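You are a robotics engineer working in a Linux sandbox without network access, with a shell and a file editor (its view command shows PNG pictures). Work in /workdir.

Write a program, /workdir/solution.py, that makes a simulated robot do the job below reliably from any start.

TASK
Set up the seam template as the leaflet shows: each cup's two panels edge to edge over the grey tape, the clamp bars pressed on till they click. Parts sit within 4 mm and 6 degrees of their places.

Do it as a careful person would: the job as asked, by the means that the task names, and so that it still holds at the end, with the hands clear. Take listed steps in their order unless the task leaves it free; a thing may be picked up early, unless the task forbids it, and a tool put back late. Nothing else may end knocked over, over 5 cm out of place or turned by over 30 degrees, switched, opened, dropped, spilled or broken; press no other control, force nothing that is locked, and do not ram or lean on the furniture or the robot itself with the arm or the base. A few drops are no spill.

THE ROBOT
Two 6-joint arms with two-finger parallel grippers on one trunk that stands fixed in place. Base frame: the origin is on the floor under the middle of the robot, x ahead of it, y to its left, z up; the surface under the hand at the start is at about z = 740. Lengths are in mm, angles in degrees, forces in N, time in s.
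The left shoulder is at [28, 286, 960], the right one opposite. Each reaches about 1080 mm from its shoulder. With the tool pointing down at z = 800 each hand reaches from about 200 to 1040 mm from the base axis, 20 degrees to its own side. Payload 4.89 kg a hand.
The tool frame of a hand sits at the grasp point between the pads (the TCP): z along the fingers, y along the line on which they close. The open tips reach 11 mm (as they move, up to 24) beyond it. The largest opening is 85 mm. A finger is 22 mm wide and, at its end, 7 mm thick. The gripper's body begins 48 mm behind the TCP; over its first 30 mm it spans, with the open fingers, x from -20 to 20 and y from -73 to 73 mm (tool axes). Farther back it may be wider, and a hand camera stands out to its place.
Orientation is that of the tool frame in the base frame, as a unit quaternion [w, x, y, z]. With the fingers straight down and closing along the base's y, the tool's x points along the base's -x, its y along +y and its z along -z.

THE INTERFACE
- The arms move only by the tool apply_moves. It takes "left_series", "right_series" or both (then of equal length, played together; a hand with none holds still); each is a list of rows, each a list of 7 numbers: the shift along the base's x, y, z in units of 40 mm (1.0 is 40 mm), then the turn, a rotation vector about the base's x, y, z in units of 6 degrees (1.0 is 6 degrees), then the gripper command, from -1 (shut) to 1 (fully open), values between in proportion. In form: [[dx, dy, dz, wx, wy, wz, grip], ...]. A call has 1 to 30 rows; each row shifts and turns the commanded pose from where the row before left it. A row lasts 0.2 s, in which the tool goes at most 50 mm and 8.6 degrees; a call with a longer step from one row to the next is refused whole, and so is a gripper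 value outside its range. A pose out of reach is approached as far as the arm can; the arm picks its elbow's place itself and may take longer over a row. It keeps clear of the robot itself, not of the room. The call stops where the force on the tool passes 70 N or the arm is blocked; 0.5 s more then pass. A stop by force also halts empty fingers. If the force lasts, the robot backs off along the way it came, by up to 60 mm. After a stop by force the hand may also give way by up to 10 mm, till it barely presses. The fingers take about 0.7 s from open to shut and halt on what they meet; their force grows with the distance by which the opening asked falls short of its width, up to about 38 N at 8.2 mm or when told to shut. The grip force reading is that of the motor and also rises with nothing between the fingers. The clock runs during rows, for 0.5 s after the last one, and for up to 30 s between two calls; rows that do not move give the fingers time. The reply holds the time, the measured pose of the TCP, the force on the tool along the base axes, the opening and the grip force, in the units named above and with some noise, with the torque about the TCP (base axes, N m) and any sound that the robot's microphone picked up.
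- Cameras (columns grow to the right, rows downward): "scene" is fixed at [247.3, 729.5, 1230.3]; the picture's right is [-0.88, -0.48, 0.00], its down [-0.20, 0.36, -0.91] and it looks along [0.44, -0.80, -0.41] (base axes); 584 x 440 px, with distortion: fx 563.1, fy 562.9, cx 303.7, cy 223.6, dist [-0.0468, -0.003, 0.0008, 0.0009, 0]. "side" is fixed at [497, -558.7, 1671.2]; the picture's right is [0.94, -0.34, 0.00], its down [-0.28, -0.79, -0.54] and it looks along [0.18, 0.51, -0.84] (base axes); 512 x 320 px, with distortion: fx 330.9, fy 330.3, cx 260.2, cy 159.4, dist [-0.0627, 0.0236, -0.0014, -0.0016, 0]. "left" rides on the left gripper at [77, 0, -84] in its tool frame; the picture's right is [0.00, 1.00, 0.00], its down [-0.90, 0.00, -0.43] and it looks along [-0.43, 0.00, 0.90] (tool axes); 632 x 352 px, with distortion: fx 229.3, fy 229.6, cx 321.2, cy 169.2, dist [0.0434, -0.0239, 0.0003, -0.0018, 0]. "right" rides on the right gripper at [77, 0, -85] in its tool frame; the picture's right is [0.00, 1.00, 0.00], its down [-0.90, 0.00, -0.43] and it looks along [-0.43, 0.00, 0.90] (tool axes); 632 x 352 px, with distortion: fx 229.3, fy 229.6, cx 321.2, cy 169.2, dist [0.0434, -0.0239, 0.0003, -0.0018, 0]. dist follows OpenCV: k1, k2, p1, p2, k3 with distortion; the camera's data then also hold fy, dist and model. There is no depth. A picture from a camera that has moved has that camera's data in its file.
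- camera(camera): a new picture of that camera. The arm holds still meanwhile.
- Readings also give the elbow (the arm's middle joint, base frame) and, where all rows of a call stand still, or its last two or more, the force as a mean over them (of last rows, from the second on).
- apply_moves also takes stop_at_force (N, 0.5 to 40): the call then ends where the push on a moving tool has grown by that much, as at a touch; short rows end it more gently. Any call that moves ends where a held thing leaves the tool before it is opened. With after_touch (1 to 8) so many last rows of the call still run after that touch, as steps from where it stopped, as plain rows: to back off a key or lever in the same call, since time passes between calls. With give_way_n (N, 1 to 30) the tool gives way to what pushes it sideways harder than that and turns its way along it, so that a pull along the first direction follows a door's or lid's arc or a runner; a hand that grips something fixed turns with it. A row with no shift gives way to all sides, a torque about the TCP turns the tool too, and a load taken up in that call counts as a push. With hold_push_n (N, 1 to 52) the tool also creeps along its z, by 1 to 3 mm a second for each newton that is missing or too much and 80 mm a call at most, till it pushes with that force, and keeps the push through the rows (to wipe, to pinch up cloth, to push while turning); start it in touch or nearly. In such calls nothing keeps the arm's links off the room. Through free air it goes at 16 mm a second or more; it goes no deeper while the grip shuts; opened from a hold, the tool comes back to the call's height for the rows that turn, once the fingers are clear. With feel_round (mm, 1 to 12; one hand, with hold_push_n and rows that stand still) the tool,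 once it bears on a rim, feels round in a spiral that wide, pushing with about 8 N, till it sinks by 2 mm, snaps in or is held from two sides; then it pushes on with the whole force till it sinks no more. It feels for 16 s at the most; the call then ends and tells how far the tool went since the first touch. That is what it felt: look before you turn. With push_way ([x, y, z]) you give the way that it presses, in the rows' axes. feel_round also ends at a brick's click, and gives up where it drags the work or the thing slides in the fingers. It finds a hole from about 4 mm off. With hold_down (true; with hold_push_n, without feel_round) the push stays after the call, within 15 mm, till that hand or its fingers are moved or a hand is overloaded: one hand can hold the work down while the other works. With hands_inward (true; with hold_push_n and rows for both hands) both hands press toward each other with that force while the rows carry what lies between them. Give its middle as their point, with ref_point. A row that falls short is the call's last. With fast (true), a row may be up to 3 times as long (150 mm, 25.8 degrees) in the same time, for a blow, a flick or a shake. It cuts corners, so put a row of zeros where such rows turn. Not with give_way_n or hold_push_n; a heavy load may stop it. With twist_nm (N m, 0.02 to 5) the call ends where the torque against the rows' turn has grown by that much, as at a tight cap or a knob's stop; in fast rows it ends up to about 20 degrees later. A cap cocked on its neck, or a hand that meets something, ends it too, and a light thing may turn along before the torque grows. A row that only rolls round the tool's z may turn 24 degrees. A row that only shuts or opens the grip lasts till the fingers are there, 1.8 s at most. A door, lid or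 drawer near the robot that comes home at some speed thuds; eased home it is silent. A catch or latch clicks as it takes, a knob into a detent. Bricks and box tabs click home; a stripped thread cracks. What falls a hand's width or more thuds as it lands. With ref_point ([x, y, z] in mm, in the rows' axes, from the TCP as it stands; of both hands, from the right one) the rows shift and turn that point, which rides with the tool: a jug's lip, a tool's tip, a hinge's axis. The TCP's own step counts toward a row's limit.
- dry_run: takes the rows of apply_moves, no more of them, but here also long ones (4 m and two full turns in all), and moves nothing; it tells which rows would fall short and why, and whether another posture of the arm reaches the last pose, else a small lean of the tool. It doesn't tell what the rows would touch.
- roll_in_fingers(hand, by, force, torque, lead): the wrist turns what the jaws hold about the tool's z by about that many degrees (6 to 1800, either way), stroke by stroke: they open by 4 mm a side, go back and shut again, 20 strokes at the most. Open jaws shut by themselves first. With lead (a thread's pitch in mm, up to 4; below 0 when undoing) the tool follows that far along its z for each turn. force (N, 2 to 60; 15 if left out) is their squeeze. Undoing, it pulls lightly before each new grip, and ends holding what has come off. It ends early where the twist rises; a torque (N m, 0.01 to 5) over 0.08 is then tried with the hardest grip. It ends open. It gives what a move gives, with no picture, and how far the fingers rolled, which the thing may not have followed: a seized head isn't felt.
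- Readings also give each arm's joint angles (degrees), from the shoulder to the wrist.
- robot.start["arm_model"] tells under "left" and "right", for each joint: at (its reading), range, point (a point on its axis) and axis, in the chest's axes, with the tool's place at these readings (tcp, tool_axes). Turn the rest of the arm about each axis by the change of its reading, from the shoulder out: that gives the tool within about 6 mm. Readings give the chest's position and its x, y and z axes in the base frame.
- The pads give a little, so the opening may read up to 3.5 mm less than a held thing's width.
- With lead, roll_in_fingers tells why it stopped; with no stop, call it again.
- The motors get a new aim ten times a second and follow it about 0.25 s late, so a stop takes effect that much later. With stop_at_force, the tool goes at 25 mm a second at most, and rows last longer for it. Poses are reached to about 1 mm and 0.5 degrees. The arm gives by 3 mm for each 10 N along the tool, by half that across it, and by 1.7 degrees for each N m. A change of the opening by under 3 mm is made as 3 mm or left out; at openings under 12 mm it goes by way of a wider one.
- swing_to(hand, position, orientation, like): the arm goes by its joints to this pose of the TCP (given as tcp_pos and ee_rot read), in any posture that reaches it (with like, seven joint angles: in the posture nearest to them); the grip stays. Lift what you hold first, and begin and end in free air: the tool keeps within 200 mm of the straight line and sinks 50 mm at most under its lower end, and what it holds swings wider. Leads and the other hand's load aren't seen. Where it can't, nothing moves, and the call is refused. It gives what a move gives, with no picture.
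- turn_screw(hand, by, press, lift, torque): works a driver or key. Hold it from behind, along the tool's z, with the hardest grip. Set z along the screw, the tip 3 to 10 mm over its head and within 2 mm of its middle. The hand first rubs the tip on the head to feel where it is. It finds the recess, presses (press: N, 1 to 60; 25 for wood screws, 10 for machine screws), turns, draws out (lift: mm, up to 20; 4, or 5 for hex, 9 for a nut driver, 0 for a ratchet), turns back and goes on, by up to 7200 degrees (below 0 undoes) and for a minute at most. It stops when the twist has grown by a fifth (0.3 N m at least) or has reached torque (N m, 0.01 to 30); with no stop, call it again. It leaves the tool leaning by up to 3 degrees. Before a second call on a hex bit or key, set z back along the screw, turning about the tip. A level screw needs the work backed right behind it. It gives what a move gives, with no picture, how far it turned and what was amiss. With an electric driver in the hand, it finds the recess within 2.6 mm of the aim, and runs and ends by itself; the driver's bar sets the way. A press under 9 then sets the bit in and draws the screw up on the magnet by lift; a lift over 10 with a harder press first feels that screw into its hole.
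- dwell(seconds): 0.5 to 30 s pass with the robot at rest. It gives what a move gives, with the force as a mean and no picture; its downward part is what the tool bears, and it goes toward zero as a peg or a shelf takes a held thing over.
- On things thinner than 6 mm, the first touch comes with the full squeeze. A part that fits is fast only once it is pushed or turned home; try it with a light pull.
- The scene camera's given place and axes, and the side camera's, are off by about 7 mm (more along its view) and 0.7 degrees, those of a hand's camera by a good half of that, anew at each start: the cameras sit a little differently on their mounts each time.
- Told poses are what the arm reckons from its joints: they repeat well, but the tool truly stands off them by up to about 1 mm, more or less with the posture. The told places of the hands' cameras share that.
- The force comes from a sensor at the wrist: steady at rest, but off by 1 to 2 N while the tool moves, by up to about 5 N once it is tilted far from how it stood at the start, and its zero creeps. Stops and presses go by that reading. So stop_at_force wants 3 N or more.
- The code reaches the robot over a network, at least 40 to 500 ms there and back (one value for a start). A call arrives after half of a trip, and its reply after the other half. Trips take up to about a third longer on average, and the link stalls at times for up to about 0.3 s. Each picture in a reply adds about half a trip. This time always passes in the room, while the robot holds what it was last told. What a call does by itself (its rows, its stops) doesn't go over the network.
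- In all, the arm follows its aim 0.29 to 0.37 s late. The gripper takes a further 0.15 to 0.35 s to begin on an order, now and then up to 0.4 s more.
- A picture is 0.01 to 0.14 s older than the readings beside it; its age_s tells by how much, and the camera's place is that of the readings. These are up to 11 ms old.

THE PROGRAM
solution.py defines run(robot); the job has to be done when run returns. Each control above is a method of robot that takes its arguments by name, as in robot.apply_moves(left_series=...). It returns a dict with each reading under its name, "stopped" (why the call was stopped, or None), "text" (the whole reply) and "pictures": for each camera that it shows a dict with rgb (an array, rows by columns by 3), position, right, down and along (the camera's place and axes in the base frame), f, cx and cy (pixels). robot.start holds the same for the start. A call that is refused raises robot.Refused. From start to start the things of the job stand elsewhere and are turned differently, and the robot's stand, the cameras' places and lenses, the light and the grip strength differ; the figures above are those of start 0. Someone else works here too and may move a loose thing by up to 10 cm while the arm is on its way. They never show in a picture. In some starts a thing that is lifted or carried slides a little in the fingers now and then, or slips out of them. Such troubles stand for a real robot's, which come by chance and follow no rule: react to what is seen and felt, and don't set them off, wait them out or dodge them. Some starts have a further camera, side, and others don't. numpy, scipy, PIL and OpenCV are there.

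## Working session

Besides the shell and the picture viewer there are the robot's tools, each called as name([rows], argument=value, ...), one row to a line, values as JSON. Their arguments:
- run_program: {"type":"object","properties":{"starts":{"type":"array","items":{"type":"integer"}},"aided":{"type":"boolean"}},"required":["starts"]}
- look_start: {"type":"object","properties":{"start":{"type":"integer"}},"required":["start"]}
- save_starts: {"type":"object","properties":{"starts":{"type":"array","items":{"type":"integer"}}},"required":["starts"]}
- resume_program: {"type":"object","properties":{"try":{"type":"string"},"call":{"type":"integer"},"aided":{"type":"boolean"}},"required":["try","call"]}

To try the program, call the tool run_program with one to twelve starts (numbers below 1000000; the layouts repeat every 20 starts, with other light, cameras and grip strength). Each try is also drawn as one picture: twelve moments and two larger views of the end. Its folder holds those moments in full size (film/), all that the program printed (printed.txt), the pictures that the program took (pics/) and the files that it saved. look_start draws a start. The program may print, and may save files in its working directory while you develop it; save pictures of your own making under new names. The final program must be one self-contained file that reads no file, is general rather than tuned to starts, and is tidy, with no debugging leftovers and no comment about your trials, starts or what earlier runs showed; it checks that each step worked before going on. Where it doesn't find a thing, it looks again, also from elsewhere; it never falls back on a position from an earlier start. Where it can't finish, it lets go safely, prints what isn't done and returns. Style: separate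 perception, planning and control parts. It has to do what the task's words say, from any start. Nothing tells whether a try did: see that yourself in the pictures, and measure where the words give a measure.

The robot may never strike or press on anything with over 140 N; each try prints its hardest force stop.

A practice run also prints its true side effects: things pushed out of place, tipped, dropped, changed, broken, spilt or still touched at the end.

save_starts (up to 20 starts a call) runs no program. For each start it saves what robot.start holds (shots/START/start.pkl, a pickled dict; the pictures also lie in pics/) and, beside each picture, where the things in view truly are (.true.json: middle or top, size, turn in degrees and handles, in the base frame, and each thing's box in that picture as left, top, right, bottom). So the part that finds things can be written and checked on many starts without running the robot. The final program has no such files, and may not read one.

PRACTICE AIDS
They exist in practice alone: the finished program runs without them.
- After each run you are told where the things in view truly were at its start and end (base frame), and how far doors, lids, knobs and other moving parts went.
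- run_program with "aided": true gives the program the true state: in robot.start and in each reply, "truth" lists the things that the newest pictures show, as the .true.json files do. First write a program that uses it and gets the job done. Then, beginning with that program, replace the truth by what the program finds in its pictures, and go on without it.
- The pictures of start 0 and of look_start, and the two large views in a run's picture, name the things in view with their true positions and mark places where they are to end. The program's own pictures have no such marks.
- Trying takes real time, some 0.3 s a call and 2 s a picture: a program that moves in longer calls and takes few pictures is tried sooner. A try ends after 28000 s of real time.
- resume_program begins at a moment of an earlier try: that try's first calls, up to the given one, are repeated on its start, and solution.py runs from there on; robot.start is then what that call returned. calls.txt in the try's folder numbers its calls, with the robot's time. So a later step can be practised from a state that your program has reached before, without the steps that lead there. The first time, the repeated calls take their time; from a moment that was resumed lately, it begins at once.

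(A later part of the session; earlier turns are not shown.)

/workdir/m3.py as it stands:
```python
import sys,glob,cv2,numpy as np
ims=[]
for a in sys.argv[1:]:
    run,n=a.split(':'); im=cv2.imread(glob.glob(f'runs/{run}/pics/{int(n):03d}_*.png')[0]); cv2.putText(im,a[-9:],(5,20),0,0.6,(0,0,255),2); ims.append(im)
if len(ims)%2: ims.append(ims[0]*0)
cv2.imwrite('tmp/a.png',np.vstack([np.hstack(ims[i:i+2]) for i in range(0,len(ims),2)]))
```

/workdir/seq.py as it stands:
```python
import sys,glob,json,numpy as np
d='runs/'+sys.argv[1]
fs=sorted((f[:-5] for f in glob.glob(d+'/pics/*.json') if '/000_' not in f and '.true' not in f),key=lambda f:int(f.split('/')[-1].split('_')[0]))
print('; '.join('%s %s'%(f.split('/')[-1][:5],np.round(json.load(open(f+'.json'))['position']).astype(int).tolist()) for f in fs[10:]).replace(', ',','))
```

View /workdir/tmp/a.png

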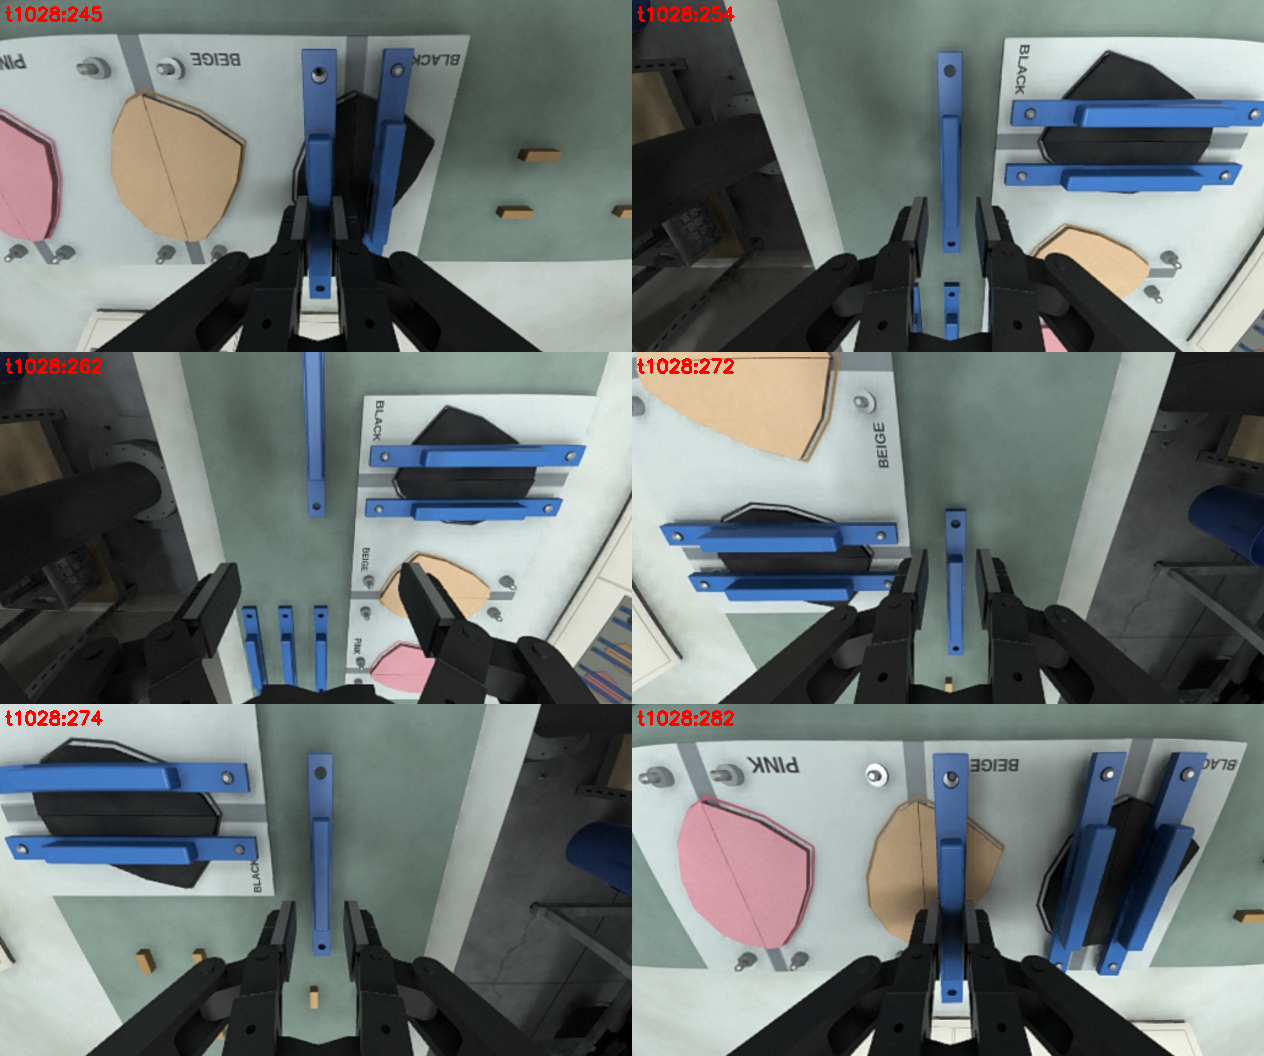

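run_program(starts=[1030,1031,1032,1033,1034,1035,1036,1037,1038,1039])

```text
start 1030: the program ran to its end; ended at 598 s after 276 calls; force stops 0; side effects: none; picture: runs/030_start1030/film.png
truly, at the start (base frame, mm): wide cup panel middle [795.0, 275.0, 758.0], turned -90.0 degrees; slim cup panel middle [795.0, -365.0, 758.0], turned -90.0 degrees; wide cup panel middle [795.0, 375.0, 758.0], turned -90.0 degrees; slim cup panel middle [640.0, -315.0, 758.0], turned -90.0 degrees; wide cup panel middle [640.0, 325.0, 758.0], turned -90.0 degrees; slim cup panel middle [795.0, -265.0, 758.0], turned -90.0 degrees; clamp bar middle [662.0, 110.0, 757.0], turned 0.0 degrees; clamp bar middle [662.0, -100.0, 757.0], turned 0.0 degrees; clamp bar middle [620.0, 110.0, 757.0], turned 0.0 degrees; clamp bar middle [620.0, -100.0, 757.0], turned 0.0 degrees; clamp bar middle [578.0, 110.0, 757.0], turned 0.0 degrees; clamp bar middle [578.0, -100.0, 757.0], turned 0.0 degrees; seam template board middle [720.0, 5.0, 748.0], turned -90.0 degrees; seam template middle [785.0, 5.0, 759.0], turned -90.0 degrees
truly, at the end (base frame, mm): wide cup panel middle [784.0, 162.0, 758.0], turned -90.0 degrees; slim cup panel middle [785.0, 115.0, 758.0], turned -90.0 degrees; wide cup panel middle [786.0, 33.0, 758.0], turned -90.0 degrees; slim cup panel middle [785.0, -15.0, 758.0], turned -90.0 degrees; wide cup panel middle [784.0, -96.0, 758.0], turned -90.0 degrees; slim cup panel middle [785.0, -144.0, 758.0], turned -90.0 degrees; clamp bar middle [785.0, -147.0, 771.0], turned 90.0 degrees; clamp bar middle [785.0, -103.0, 771.0], turned 90.0 degrees; clamp bar middle [785.0, 113.0, 771.0], turned 90.0 degrees; clamp bar middle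 [785.0, -17.0, 771.0], turned 90.0 degrees; clamp bar middle [785.0, 157.0, 771.0], turned 90.0 degrees; clamp bar middle [785.0, 27.0, 771.0], turned 90.0 degrees
The template is set up.

start 1031: the program ran to its end; ended at 678 s after 299 calls; force stops 0; side effects: none; picture: runs/030_start1031/film.png
truly, at the start (base frame, mm): wide cup panel middle [795.0, 375.0, 758.0], turned -90.0 degrees; slim cup panel middle [795.0, -265.0, 758.0], turned -90.0 degrees; wide cup panel middle [795.0, 475.0, 758.0], turned -90.0 degrees; slim cup panel middle [640.0, -215.0, 758.0], turned -90.0 degrees; wide cup panel middle [640.0, 425.0, 758.0], turned -90.0 degrees; slim cup panel middle [795.0, -165.0, 758.0], turned -90.0 degrees; clamp bar middle [662.0, 210.0, 757.0], turned 0.0 degrees; clamp bar middle [662.0, 0.0, 757.0], turned 0.0 degrees; clamp bar middle [630.0, 299.0, 757.0], turned -2.0 degrees; clamp bar middle [620.0, 0.0, 757.0], turned 0.0 degrees; clamp bar middle [573.0, 241.0, 757.0], turned 173.0 degrees; clamp bar middle [586.0, 0.0, 757.0], turned -4.0 degrees; seam template board middle [720.0, 105.0, 748.0], turned -90.0 degrees
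truly, at the end (base frame, mm): wide cup panel middle [784.0, 262.0, 758.0], turned -90.0 degrees; slim cup panel middle [786.0, 214.0, 758.0], turned -90.0 degrees; wide cup panel middle [786.0, 132.0, 758.0], turned -90.0 degrees; slim cup panel middle [785.0, 85.0, 758.0], turned -90.0 degrees; wide cup panel middle [786.0, 3.0, 758.0], turned -90.0 degrees; slim cup panel middle [786.0, -44.0, 758.0], turned -90.0 degrees; clamp bar middle [785.0, 127.0, 771.0], turned 90.0 degrees; clamp bar middle [785.0, -47.0, 771.0], turned 90.0 degrees; clamp bar middle [785.0, 213.0, 771.0], turned -90.0 degrees; clamp bar middle [785.0, -3.0, 771.0], turned 90.0 degrees; clamp bar middle [785.0, 257.0, 771.0], turned 90.0 degrees; clamp bar middle [785.0, 83.0, 771.0], turned -90.0 degrees; seam template board middle [720.0, 105.0, 748.0], turned -90.0 degrees
The template is set up.

start 1032: the program ran to its end; ended at 578 s after 287 calls; force stops 0; side effects: none; picture: runs/030_start1032/film.png
truly, at the start (base frame, mm): wide cup panel middle [695.0, 275.0, 758.0], turned -90.0 degrees; slim cup panel middle [695.0, -365.0, 758.0], turned -90.0 degrees; wide cup panel middle [695.0, 375.0, 758.0], turned -90.0 degrees; slim cup panel middle [540.0, -315.0, 758.0], turned -90.0 degrees; wide cup panel middle [540.0, 325.0, 758.0], turned -90.0 degrees; slim cup panel middle [695.0, -265.0, 758.0], turned -90.0 degrees; clamp bar middle [506.0, 265.0, 757.0], turned 93.0 degrees; clamp bar middle [562.0, -100.0, 757.0], turned 0.0 degrees; clamp bar middle [544.0, 144.0, 757.0], turned -162.0 degrees; clamp bar middle [520.0, -100.0, 757.0], turned 0.0 degrees; clamp bar middle [478.0, 110.0, 757.0], turned 0.0 degrees; clamp bar middle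 [478.0, -100.0, 757.0], turned 0.0 degrees; seam template middle [685.0, 5.0, 759.0], turned -90.0 degrees; seam template board middle [620.0, 5.0, 748.0], turned -90.0 degrees; seam template leaflet middle [947.0, -21.0, 873.0], turned -85.0 degrees
truly, at the end (base frame, mm): wide cup panel middle [684.0, 162.0, 758.0], turned -90.0 degrees; slim cup panel middle [686.0, 114.0, 758.0], turned -90.0 degrees; wide cup panel middle [686.0, 33.0, 758.0], turned -90.0 degrees; slim cup panel middle [685.0, -15.0, 758.0], turned -90.0 degrees; wide cup panel middle [685.0, -97.0, 758.0], turned -89.0 degrees; slim cup panel middle [685.0, -145.0, 758.0], turned -89.0 degrees; clamp bar middle [685.0, 157.0, 771.0], turned 90.0 degrees; clamp bar middle [685.0, -147.0, 771.0], turned 90.0 degrees; clamp bar middle [685.0, 27.0, 771.0], turned -90.0 degrees; clamp bar middle [685.0, -103.0, 771.0], turned 90.0 degrees; clamp bar middle [685.0, 113.0, 771.0], turned 90.0 degrees; clamp bar middle [685.0, -17.0, 771.0], turned 90.0 degrees
The template is set up.

start 1033: the program ran to its end; ended at 573 s after 269 calls; force stops 0; side effects: none; picture: runs/030_start1033/film.png
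truly, at the start (base frame, mm): wide cup panel middle [795.0, 275.0, 758.0], turned -90.0 degrees; slim cup panel middle [795.0, -365.0, 758.0], turned -90.0 degrees; wide cup panel middle [795.0, 375.0, 758.0], turned -90.0 degrees; slim cup panel middle [640.0, -315.0, 758.0], turned -90.0 degrees; wide cup panel middle [640.0, 325.0, 758.0], turned -90.0 degrees; slim cup panel middle [795.0, -265.0, 758.0], turned -90.0 degrees; clamp bar middle [662.0, 110.0, 757.0], turned 0.0 degrees; clamp bar middle [662.0, -100.0, 757.0], turned 0.0 degrees; clamp bar middle [620.0, 110.0, 757.0], turned 0.0 degrees; clamp bar middle [620.0, -100.0, 757.0], turned 0.0 degrees; clamp bar middle [578.0, 110.0, 757.0], turned 0.0 degrees; clamp bar middle [578.0, -100.0, 757.0], turned 0.0 degrees
truly, at the end (base frame, mm): wide cup panel middle [784.0, 162.0, 758.0], turned -90.0 degrees; slim cup panel middle [786.0, 115.0, 758.0], turned -89.0 degrees; wide cup panel middle [785.0, 32.0, 758.0], turned -90.0 degrees; slim cup panel middle [784.0, -16.0, 758.0], turned -90.0 degrees; wide cup panel middle [786.0, -97.0, 758.0], turned -90.0 degrees; slim cup panel middle [786.0, -145.0, 758.0], turned -90.0 degrees; clamp bar middle [785.0, -147.0, 771.0], turned 90.0 degrees; clamp bar middle [785.0, -103.0, 771.0], turned -90.0 degrees; clamp bar middle [785.0, 113.0, 771.0], turned 90.0 degrees; clamp bar middle [785.0, -17.0, 771.0], turned 90.0 degrees; clamp bar middle [785.0, 157.0, 771.0], turned 90.0 degrees; clamp bar middle [785.0, 27.0, 771.0], turned 90.0 degrees
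The template is set up.

start 1034: the program ran to its end; ended at 638 s after 307 calls; force stops 0; side effects: none; picture: runs/030_start1034/film.png
truly, at the start (base frame, mm): wide cup panel middle [795.0, 375.0, 758.0], turned -90.0 degrees; slim cup panel middle [795.0, -265.0, 758.0], turned -90.0 degrees; wide cup panel middle [795.0, 475.0, 758.0], turned -90.0 degrees; slim cup panel middle [640.0, -215.0, 758.0], turned -90.0 degrees; wide cup panel middle [640.0, 425.0, 758.0], turned -90.0 degrees; slim cup panel middle [795.0, -165.0, 758.0], turned -90.0 degrees; clamp bar middle [662.0, 210.0, 757.0], turned 0.0 degrees; clamp bar middle [662.0, 0.0, 757.0], turned 0.0 degrees; clamp bar middle [620.0, 210.0, 757.0], turned 0.0 degrees; clamp bar middle [620.0, 0.0, 757.0], turned 0.0 degrees; clamp bar middle [566.0, 284.0, 757.0], turned 173.0 degrees; clamp bar middle [545.0, -47.0, 754.0], turned 12.0 degrees; seam template board middle [720.0, 105.0, 748.0], turned -90.0 degrees; seam template middle [785.0, 105.0, 759.0], turned -90.0 degrees
truly, at the end (base frame, mm): wide cup panel middle [785.0, 264.0, 758.0], turned -90.0 degrees; slim cup panel middle [785.0, 216.0, 758.0], turned -90.0 degrees; wide cup panel middle [786.0, 132.0, 758.0], turned -90.0 degrees; slim cup panel middle [785.0, 85.0, 758.0], turned -90.0 degrees; wide cup panel middle [786.0, 4.0, 758.0], turned -90.0 degrees; slim cup panel middle [784.0, -44.0, 758.0], turned -90.0 degrees; clamp bar middle [785.0, 127.0, 771.0], turned 90.0 degrees; clamp bar middle [785.0, -47.0, 771.0], turned 90.0 degrees; clamp bar middle [785.0, 213.0, 771.0], turned 90.0 degrees; clamp bar middle [785.0, -3.0, 771.0], turned 90.0 degrees; clamp bar middle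 [785.0, 257.0, 771.0], turned 90.0 degrees; clamp bar middle [785.0, 83.0, 771.0], turned 90.0 degrees; seam template board middle [720.0, 105.0, 748.0], turned -90.0 degrees
The template is set up.

start 1035: the program ran to its end; ended at 603 s after 270 calls; force stops 0; side effects: none; picture: runs/030_start1035/film.png
truly, at the start (base frame, mm): wide cup panel middle [795.0, 275.0, 758.0], turned -90.0 degrees; slim cup panel middle [795.0, -365.0, 758.0], turned -90.0 degrees; wide cup panel middle [795.0, 375.0, 758.0], turned -90.0 degrees; slim cup panel middle [640.0, -315.0, 758.0], turned -90.0 degrees; wide cup panel middle [640.0, 325.0, 758.0], turned -90.0 degrees; slim cup panel middle [795.0, -265.0, 758.0], turned -90.0 degrees; clamp bar middle [662.0, 110.0, 757.0], turned 0.0 degrees; clamp bar middle [662.0, -100.0, 757.0], turned 0.0 degrees; clamp bar middle [620.0, 110.0, 757.0], turned 0.0 degrees; clamp bar middle [620.0, -100.0, 757.0], turned 0.0 degrees; clamp bar middle [578.0, 110.0, 757.0], turned 0.0 degrees; clamp bar middle [578.0, -100.0, 757.0], turned 0.0 degrees; seam template board middle [720.0, 5.0, 748.0], turned -90.0 degrees; seam template middle [785.0, 5.0, 759.0], turned -90.0 degrees
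truly, at the end (base frame, mm): wide cup panel middle [784.0, 162.0, 758.0], turned -90.0 degrees; slim cup panel middle [786.0, 114.0, 758.0], turned -90.0 degrees; wide cup panel middle [785.0, 34.0, 758.0], turned -90.0 degrees; slim cup panel middle [785.0, -14.0, 758.0], turned -90.0 degrees; wide cup panel middle [786.0, -97.0, 758.0], turned -90.0 degrees; slim cup panel middle [786.0, -145.0, 758.0], turned -90.0 degrees; clamp bar middle [785.0, -147.0, 771.0], turned 90.0 degrees; clamp bar middle [785.0, -103.0, 771.0], turned 90.0 degrees; clamp bar middle [785.0, 113.0, 771.0], turned 90.0 degrees; clamp bar middle [785.0, -17.0, 771.0], turned 90.0 degrees; clamp bar middle [785.0, 157.0, 771.0], turned 90.0 degrees; clamp bar middle [785.0, 27.0, 771.0], turned 90.0 degrees
The template is set up.

start 1036: the program ran to its end; ended at 671 s after 314 calls; force stops 0; side effects: none; picture: runs/030_start1036/film.png
truly, at the start (base frame, mm): wide cup panel middle [795.0, 275.0, 758.0], turned -90.0 degrees; slim cup panel middle [795.0, -365.0, 758.0], turned -90.0 degrees; wide cup panel middle [795.0, 375.0, 758.0], turned -90.0 degrees; slim cup panel middle [640.0, -315.0, 758.0], turned -90.0 degrees; wide cup panel middle [640.0, 325.0, 758.0], turned -90.0 degrees; slim cup panel middle [795.0, -265.0, 758.0], turned -90.0 degrees; clamp bar middle [662.0, 110.0, 757.0], turned 0.0 degrees; clamp bar middle [662.0, -100.0, 757.0], turned 0.0 degrees; clamp bar middle [623.0, 133.0, 757.0], turned -179.0 degrees; clamp bar middle [620.0, -100.0, 757.0], turned 0.0 degrees; clamp bar middle [578.0, 110.0, 757.0], turned 0.0 degrees; clamp bar middle [578.0, -100.0, 757.0], turned 0.0 degrees; seam template board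 middle [720.0, 5.0, 748.0], turned -90.0 degrees; seam template middle [785.0, 5.0, 759.0], turned -90.0 degrees
truly, at the end (base frame, mm): wide cup panel middle [785.0, 161.0, 758.0], turned -90.0 degrees; slim cup panel middle [786.0, 114.0, 758.0], turned -90.0 degrees; wide cup panel middle [785.0, 33.0, 758.0], turned -90.0 degrees; slim cup panel middle [786.0, -15.0, 758.0], turned -90.0 degrees; wide cup panel middle [785.0, -95.0, 758.0], turned -90.0 degrees; slim cup panel middle [786.0, -143.0, 758.0], turned -90.0 degrees; clamp bar middle [785.0, -147.0, 771.0], turned -90.0 degrees; clamp bar middle [785.0, -103.0, 771.0], turned -90.0 degrees; clamp bar middle [785.0, 113.0, 771.0], turned -90.0 degrees; clamp bar middle [785.0, -17.0, 771.0], turned 90.0 degrees; clamp bar middle [785.0, 157.0, 771.0], turned 90.0 degrees; clamp bar middle [785.0, 27.0, 771.0], turned 90.0 degrees
The template is set up.

start 1037: the program ran to its end; ended at 587 s after 274 calls; force stops 0; side effects: none; picture: runs/030_start1037/film.png
truly, at the start (base frame, mm): wide cup panel middle [745.0, 225.0, 758.0], turned -90.0 degrees; slim cup panel middle [745.0, -415.0, 758.0], turned -90.0 degrees; wide cup panel middle [745.0, 325.0, 758.0], turned -90.0 degrees; slim cup panel middle [590.0, -365.0, 758.0], turned -90.0 degrees; wide cup panel middle [590.0, 275.0, 758.0], turned -90.0 degrees; slim cup panel middle [745.0, -315.0, 758.0], turned -90.0 degrees; clamp bar middle [612.0, 60.0, 757.0], turned 0.0 degrees; clamp bar middle [612.0, -150.0, 757.0], turned 0.0 degrees; clamp bar middle [570.0, 60.0, 757.0], turned 0.0 degrees; clamp bar middle [570.0, -150.0, 757.0], turned 0.0 degrees; clamp bar middle [528.0, 60.0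, 757.0], turned 0.0 degrees; clamp bar middle [498.0, -227.0, 755.0], turned 168.0 degrees; seam template board middle [670.0, -45.0, 748.0], turned -90.0 degrees; seam template middle [735.0, -45.0, 759.0], turned -90.0 degrees
truly, at the end (base frame, mm): wide cup panel middle [734.0, 113.0, 758.0], turned -90.0 degrees; slim cup panel middle [735.0, 65.0, 758.0], turned -90.0 degrees; wide cup panel middle [736.0, -18.0, 758.0], turned -90.0 degrees; slim cup panel middle [735.0, -65.0, 758.0], turned -90.0 degrees; wide cup panel middle [735.0, -149.0, 758.0], turned -90.0 degrees; slim cup panel middle [735.0, -196.0, 758.0], turned -90.0 degrees; clamp bar middle [735.0, -197.0, 771.0], turned 90.0 degrees; clamp bar middle [735.0, -67.0, 771.0], turned 90.0 degrees; clamp bar middle [735.0, -153.0, 771.0], turned -90.0 degrees; clamp bar middle [735.0, -23.0, 771.0], turned 90.0 degrees; clamp bar middle [735.0, 107.0, 771.0], turned 90.0 degrees; clamp bar middle [735.0, 63.0, 771.0], turned 90.0 degrees
The template is set up.

start 1038: the program ran to its end; ended at 842 s after 375 calls; force stops 0; side effects: none; picture: runs/030_start1038/film.png
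truly, at the start (base frame, mm): wide cup panel middle [795.0, 275.0, 758.0], turned -90.0 degrees; slim cup panel middle [795.0, -365.0, 758.0], turned -90.0 degrees; wide cup panel middle [795.0, 375.0, 758.0], turned -90.0 degrees; slim cup panel middle [640.0, -315.0, 758.0], turned -90.0 degrees; wide cup panel middle [640.0, 325.0, 758.0], turned -90.0 degrees; slim cup panel middle [795.0, -265.0, 758.0], turned -90.0 degrees; clamp bar middle [662.0, 110.0, 757.0], turned 0.0 degrees; clamp bar middle [656.0, -125.0, 757.0], turned -177.0 degrees; clamp bar middle [620.0, 110.0, 757.0], turned 0.0 degrees; clamp bar middle [620.0, -100.0, 757.0], turned 0.0 degrees; clamp bar middle [578.0, 110.0, 757.0], turned 0.0 degrees; clamp bar middle [569.0, -125.0, 757.0], turned -177.0 degrees; seam template board middle [720.0, 5.0, 748.0], turned -90.0 degrees; seam template middle [785.0, 5.0, 759.0], turned -90.0 degrees
truly, at the end (base frame, mm): wide cup panel middle [785.0, 164.0, 758.0], turned -90.0 degrees; slim cup panel middle [786.0, 116.0, 758.0], turned -90.0 degrees; wide cup panel middle [786.0, 33.0, 758.0], turned -90.0 degrees; slim cup panel middle [785.0, -15.0, 758.0], turned -90.0 degrees; wide cup panel middle [786.0, -97.0, 758.0], turned -90.0 degrees; slim cup panel middle [787.0, -144.0, 758.0], turned -90.0 degrees; clamp bar middle [785.0, -147.0, 771.0], turned 90.0 degrees; clamp bar middle [785.0, -103.0, 771.0], turned -90.0 degrees; clamp bar middle [785.0, 113.0, 771.0], turned 90.0 degrees; clamp bar middle [785.0, -17.0, 771.0], turned 90.0 degrees; clamp bar middle [785.0, 157.0, 771.0], turned 90.0 degrees; clamp bar middle [785.0, 27.0, 771.0], turned -90.0 degrees
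The template is set up.

start 1039: the program ran to its end; ended at 590 s after 296 calls; force stops 0; side effects: none; picture: runs/030_start1039/film.png
truly, at the start (base frame, mm): wide cup panel middle [795.0, 275.0, 758.0], turned -90.0 degrees; slim cup panel middle [795.0, -365.0, 758.0], turned -90.0 degrees; wide cup panel middle [795.0, 375.0, 758.0], turned -90.0 degrees; slim cup panel middle [640.0, -315.0, 758.0], turned -90.0 degrees; wide cup panel middle [640.0, 325.0, 758.0], turned -90.0 degrees; slim cup panel middle [795.0, -265.0, 758.0], turned -90.0 degrees; clamp bar middle [662.0, 110.0, 757.0], turned 0.0 degrees; clamp bar middle [662.0, -100.0, 757.0], turned 0.0 degrees; clamp bar middle [620.0, 110.0, 757.0], turned 0.0 degrees; clamp bar middle [620.0, -100.0, 757.0], turned 0.0 degrees; clamp bar middle [580.0, 129.0, 757.0], turned -3.0 degrees; clamp bar middle [578.0, -100.0, 757.0], turned 0.0 degrees; seam template board middle [720.0, 5.0, 748.0], turned -90.0 degrees; seam template middle [785.0, 5.0, 759.0], turned -90.0 degrees
truly, at the end (base frame, mm): wide cup panel middle [783.0, 161.0, 758.0], turned -90.0 degrees; slim cup panel middle [786.0, 114.0, 758.0], turned -90.0 degrees; wide cup panel middle [785.0, 33.0, 758.0], turned -90.0 degrees; slim cup panel middle [786.0, -15.0, 758.0], turned -90.0 degrees; wide cup panel middle [786.0, -97.0, 758.0], turned -90.0 degrees; slim cup panel middle [785.0, -145.0, 758.0], turned -90.0 degrees; clamp bar middle [785.0, -147.0, 771.0], turned 90.0 degrees; clamp bar middle [785.0, -103.0, 771.0], turned -90.0 degrees; clamp bar middle [785.0, 113.0, 771.0], turned 90.0 degrees; clamp bar middle [785.0, -17.0, 771.0], turned 90.0 degrees; clamp bar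 middle [785.0, 157.0, 771.0], turned -90.0 degrees; clamp bar middle [785.0, 27.0, 771.0], turned 90.0 degrees
The template is set up.
```

```bash
cd /workdir; for s in 1038 1036 1034 1031 1039 1032; do echo "== $s"; python seq.py 030_start$s; done; echo "== 1026"; python seq.py 029_start1026
```

```text
== 1038
045_l [697,275,905]; 054_l [687,161,887]; 062_l [708,135,905]; 067_r [728,-364,907]; 076_r [716,98,889]; 086_l [708,135,905]; 096_l [709,135,905]; 098_l [697,376,905]; 106_l [687,31,887]; 114_l [709,5,906]; 119_r [573,-314,907]; 127_r [715,-30,888]; 135_r [705,5,905]; 144_r [705,6,905]; 146_r [706,51,935]; 156_r [707,6,906]; 165_r [706,5,906]; 170_l [542,326,906]; 178_l [686,-99,888]; 187_r [708,-125,905]; 189_r [727,-265,908]; 196_r [716,-160,889]; 204_r [706,-124,906]; 213_r [705,-124,905]; 215_r [706,-79,935]; 224_r [709,-167,910]; 226_r [682,-96,906]; 228_r [682,-51,935]; 237_r [684,-100,887]; 244_r [706,-125,905]; 246_r [705,5,905]; 254_r [709,-39,910]; 256_r [719,-38,908]; 264_r [716,-29,889]; 271_r [705,6,905]; 275_l [684,34,906]; 283_l [687,29,887]; 290_l [709,4,905]; 299_l [709,5,905]; 303_r [707,-126,905]; 312_r [707,-125,905]; 316_l [579,187,912]; 324_l [709,158,901]; 332_l [620,187,911]; 340_l [710,114,904]; 349_r [561,-48,912]; 357_r [704,27,904]; 366_r [619,-26,910]; 374_r [704,-17,905]; 382_r [652,-50,911]; 390_r [704,-102,905]; 398_r [662,188,910]; 405_r [702,-147,904]; 415_r [705,-124,905]; 417_r [705,6,905]; 421_l [708,134,906]
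== 1036
045_l [695,274,905]; 054_l [685,159,886]; 062_l [708,134,905]; 067_r [732,-363,908]; 076_r [719,101,890]; 086_l [710,135,905]; 097_l [708,134,904]; 099_l [696,374,905]; 107_l [687,31,887]; 115_l [707,4,904]; 120_r [577,-313,907]; 128_r [722,-30,889]; 136_r [710,7,906]; 145_r [711,6,906]; 150_l [540,324,905]; 158_l [688,-100,886]; 167_r [708,-125,905]; 169_r [732,-264,908]; 176_r [721,-159,889]; 184_r [711,-124,906]; 193_r [710,-125,905]; 195_r [710,-80,935]; 198_r [718,-141,912]; 200_r [706,-120,971]; 203_r [711,-145,910]; 205_r [711,-100,941]; 214_r [712,-168,910]; 216_r [722,-172,908]; 223_r [722,-160,889]; 231_r [710,-123,905]; 239_r [710,-125,906]; 242_r [711,-79,936]; 247_l [578,186,910]; 255_l [708,156,900]; 265_l [622,208,910]; 273_l [709,112,905]; 283_r [580,-26,912]; 290_r [710,27,905]; 299_r [623,-28,912]; 306_r [710,-16,904]; 316_r [666,-176,911]; 323_r [711,-102,905]; 333_r [663,33,911]; 340_r [712,-145,905]; 350_r [710,-125,906]; 352_r [710,6,906]; 356_l [709,135,905]
== 1034
044_l [698,376,905]; 053_l [686,263,886]; 061_l [708,237,906]; 066_r [728,-266,907]; 075_r [760,208,889]; 085_l [764,209,908]; 093_l [720,202,888]; 101_l [709,236,905]; 111_l [708,236,905]; 113_l [697,477,905]; 121_l [687,132,886]; 129_l [709,106,905]; 131_l [690,132,905]; 139_l [687,131,887]; 147_l [708,106,905]; 151_r [574,-216,908]; 159_r [717,70,890]; 167_r [707,104,906]; 176_r [706,105,905]; 181_l [541,427,905]; 190_l [685,1,886]; 197_l [708,-23,905]; 202_r [728,-166,908]; 209_r [717,-61,889]; 217_r [707,-25,906]; 225_r [706,-25,906]; 230_l [557,210,911]; 238_l [709,258,899]; 246_l [620,288,910]; 254_l [707,216,904]; 263_l [661,289,910]; 270_l [708,129,904]; 279_l [530,34,906]; 281_l [486,24,935]; 290_l [707,87,904]; 303_r [620,76,911]; 310_r [707,-4,904]; 322_r [661,74,913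]; 330_r [708,-48,905]; 342_r [706,-25,906]; 344_r [706,104,905]; 348_l [707,236,904]
== 1031
045_l [695,374,905]; 054_l [685,262,887]; 062_l [706,235,905]; 065_l [687,261,905]; 073_l [685,260,886]; 082_l [706,235,905]; 087_r [731,-267,907]; 095_r [767,208,890]; 105_l [764,209,906]; 113_l [718,200,888]; 121_l [707,234,905]; 130_l [706,235,905]; 133_l [694,474,905]; 141_l [685,131,887]; 150_l [707,106,906]; 154_r [577,-217,908]; 162_r [721,69,890]; 170_r [710,104,905]; 179_r [709,105,905]; 183_l [540,424,905]; 191_l [687,-1,888]; 199_l [706,-25,904]; 203_r [731,-166,908]; 211_r [721,-60,889]; 218_r [710,-25,905]; 227_r [709,-25,906]; 232_l [564,164,911]; 239_l [708,258,900]; 250_l [626,222,911]; 258_l [706,212,903]; 268_l [661,287,910]; 276_l [706,127,904]; 286_l [580,-78,911]; 293_l [708,84,905]; 303_r [621,74,912]; 310_r [710,-4,905]; 319_r [664,74,910]; 326_r [711,-48,906]; 335_r [710,-26,904]; 337_r [710,105,906]; 341_l [708,234,905]
== 1039
045_l [696,275,904]; 054_l [687,161,887]; 062_l [708,135,904]; 067_r [729,-363,908]; 076_r [719,99,890]; 086_l [709,136,905]; 096_l [709,135,906]; 098_l [697,375,905]; 106_l [686,32,886]; 114_l [708,4,905]; 119_r [575,-312,908]; 128_r [719,-29,889]; 136_r [707,5,906]; 138_r [707,50,937]; 148_r [707,5,906]; 153_l [541,325,904]; 161_l [687,-99,886]; 170_r [708,-122,906]; 172_r [708,-79,936]; 175_r [687,-90,905]; 184_r [686,-99,888]; 191_r [708,-124,906]; 193_r [729,-263,908]; 202_r [718,-160,890]; 210_r [708,-125,905]; 218_r [707,-123,906]; 223_l [577,53,912]; 231_l [708,158,900]; 241_l [622,186,910]; 249_l [707,113,904]; 261_r [578,-24,912]; 269_r [705,29,904]; 282_r [620,-25,911]; 289_r [707,-16,905]; 298_r [664,-177,912]; 305_r [708,-102,904]; 314_r [663,188,910]; 321_r [706,-146,905]; 331_r [708,-125,907]; 333_r [708,5,905]; 337_l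 [709,134,905]
== 1032
046_l [596,274,905]; 055_l [586,161,886]; 063_l [608,134,905]; 068_r [632,-364,908]; 077_r [621,101,890]; 085_r [611,137,906]; 095_r [611,136,906]; 100_l [596,374,904]; 108_l [587,30,886]; 116_l [608,5,904]; 118_l [608,-40,934]; 122_l [582,39,905]; 130_l [586,30,887]; 138_l [608,5,904]; 142_r [478,-314,908]; 150_r [621,-30,890]; 158_r [612,7,906]; 167_r [611,6,906]; 171_l [441,325,904]; 179_l [587,-100,886]; 187_l [609,-125,905]; 192_r [632,-264,908]; 199_r [622,-161,889]; 207_r [611,-125,906]; 216_r [610,-124,906]; 220_l [429,260,911]; 228_l [608,156,900]; 238_l [477,186,910]; 246_l [608,113,902]; 256_l [520,216,911]; 263_l [609,28,905]; 274_r [480,-25,912]; 282_r [611,-16,904]; 291_r [521,-24,912]; 299_r [610,-102,904]; 309_r [565,-25,912]; 316_r [612,-147,906]; 325_r [612,-125,906]; 327_r [610,5,905]; 329_r [610,136,905]
== 1026
045_l [696,326,905]; 054_l [686,212,887]; 062_l [709,186,906]; 067_r [716,-316,908]; 076_r [705,112,890]; 086_l [718,112,907]; 095_l [719,150,889]; 104_l [709,186,905]; 113_l [708,185,905]; 115_l [696,426,906]; 123_l [685,82,887]; 131_l [708,56,905]; 136_r [572,-266,908]; 144_r [716,19,889]; 153_r [706,54,906]; 162_r [706,53,906]; 166_l [540,376,905]; 174_l [685,-49,887]; 182_l [709,-75,906]; 187_r [728,-216,908]; 194_r [718,-111,890]; 202_r [706,-75,906]; 212_r [706,-77,906]; 216_l [578,237,911]; 225_l [708,208,900]; 235_l [615,291,911]; 242_l [708,165,905]; 251_l [663,85,912]; 259_l [710,78,905]; 270_r [578,25,912]; 277_r [706,33,905]; 286_r [619,23,912]; 293_r [708,-55,905]; 303_r [662,25,912]; 310_r [707,-99,906]; 321_r [706,-76,905]; 323_r [706,54,906]; 327_l [707,186,905]
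```

View /workdir/runs/030_start1038/film.png

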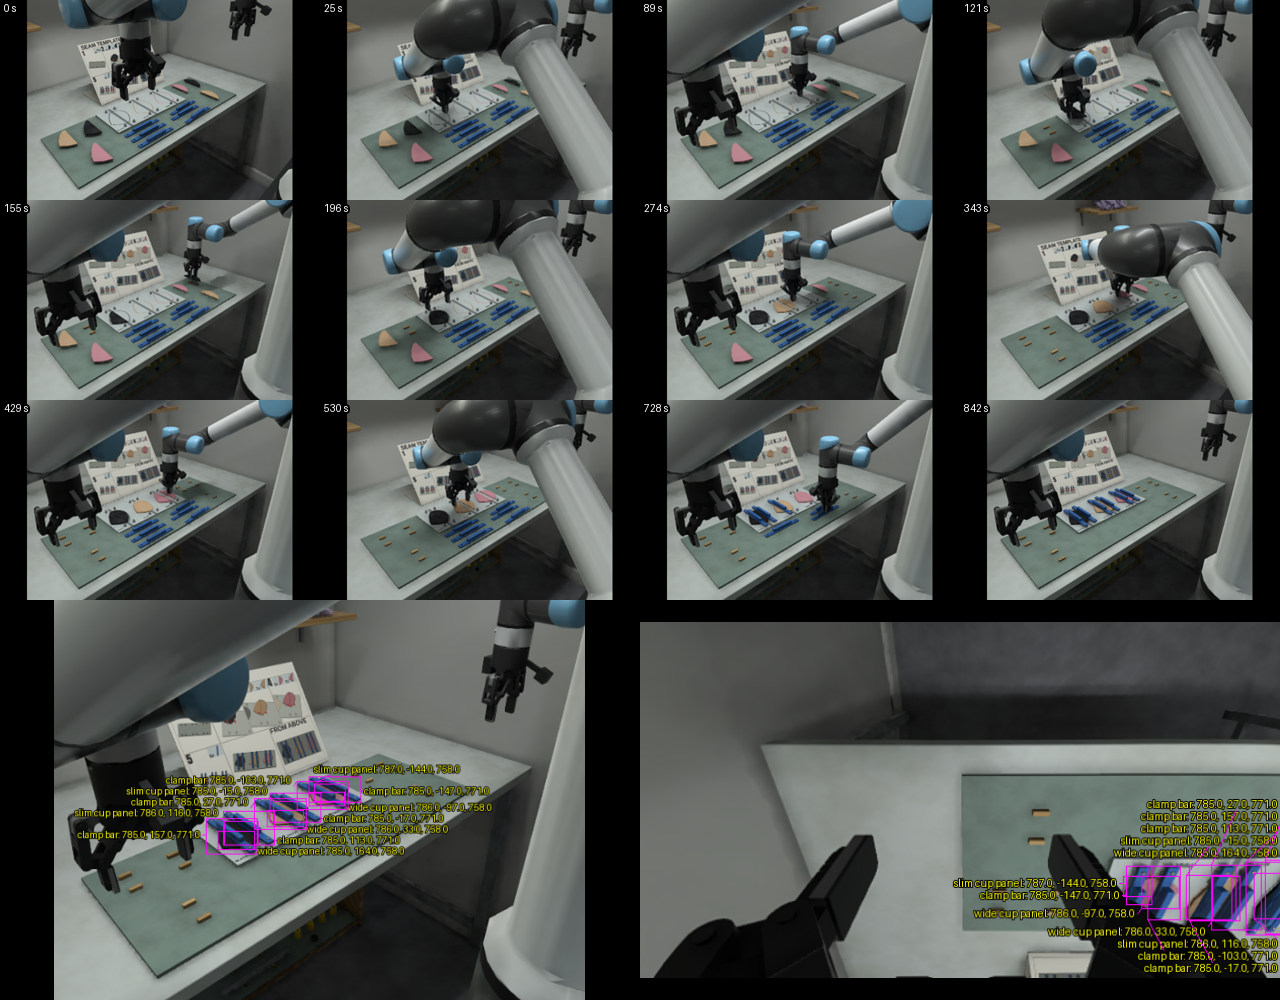

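```bash
cd /workdir && R=030_start1038; python m3.py $R:135 $R:144 $R:165 $R:204 $R:213 $R:226 $R:244 $R:246 && cp tmp/a.png tmp/b.png; R=030_start1036; python m3.py $R:176 $R:184 $R:193 $R:198 $R:203 $R:216 $R:231 $R:239
```

```text
(no output)
```

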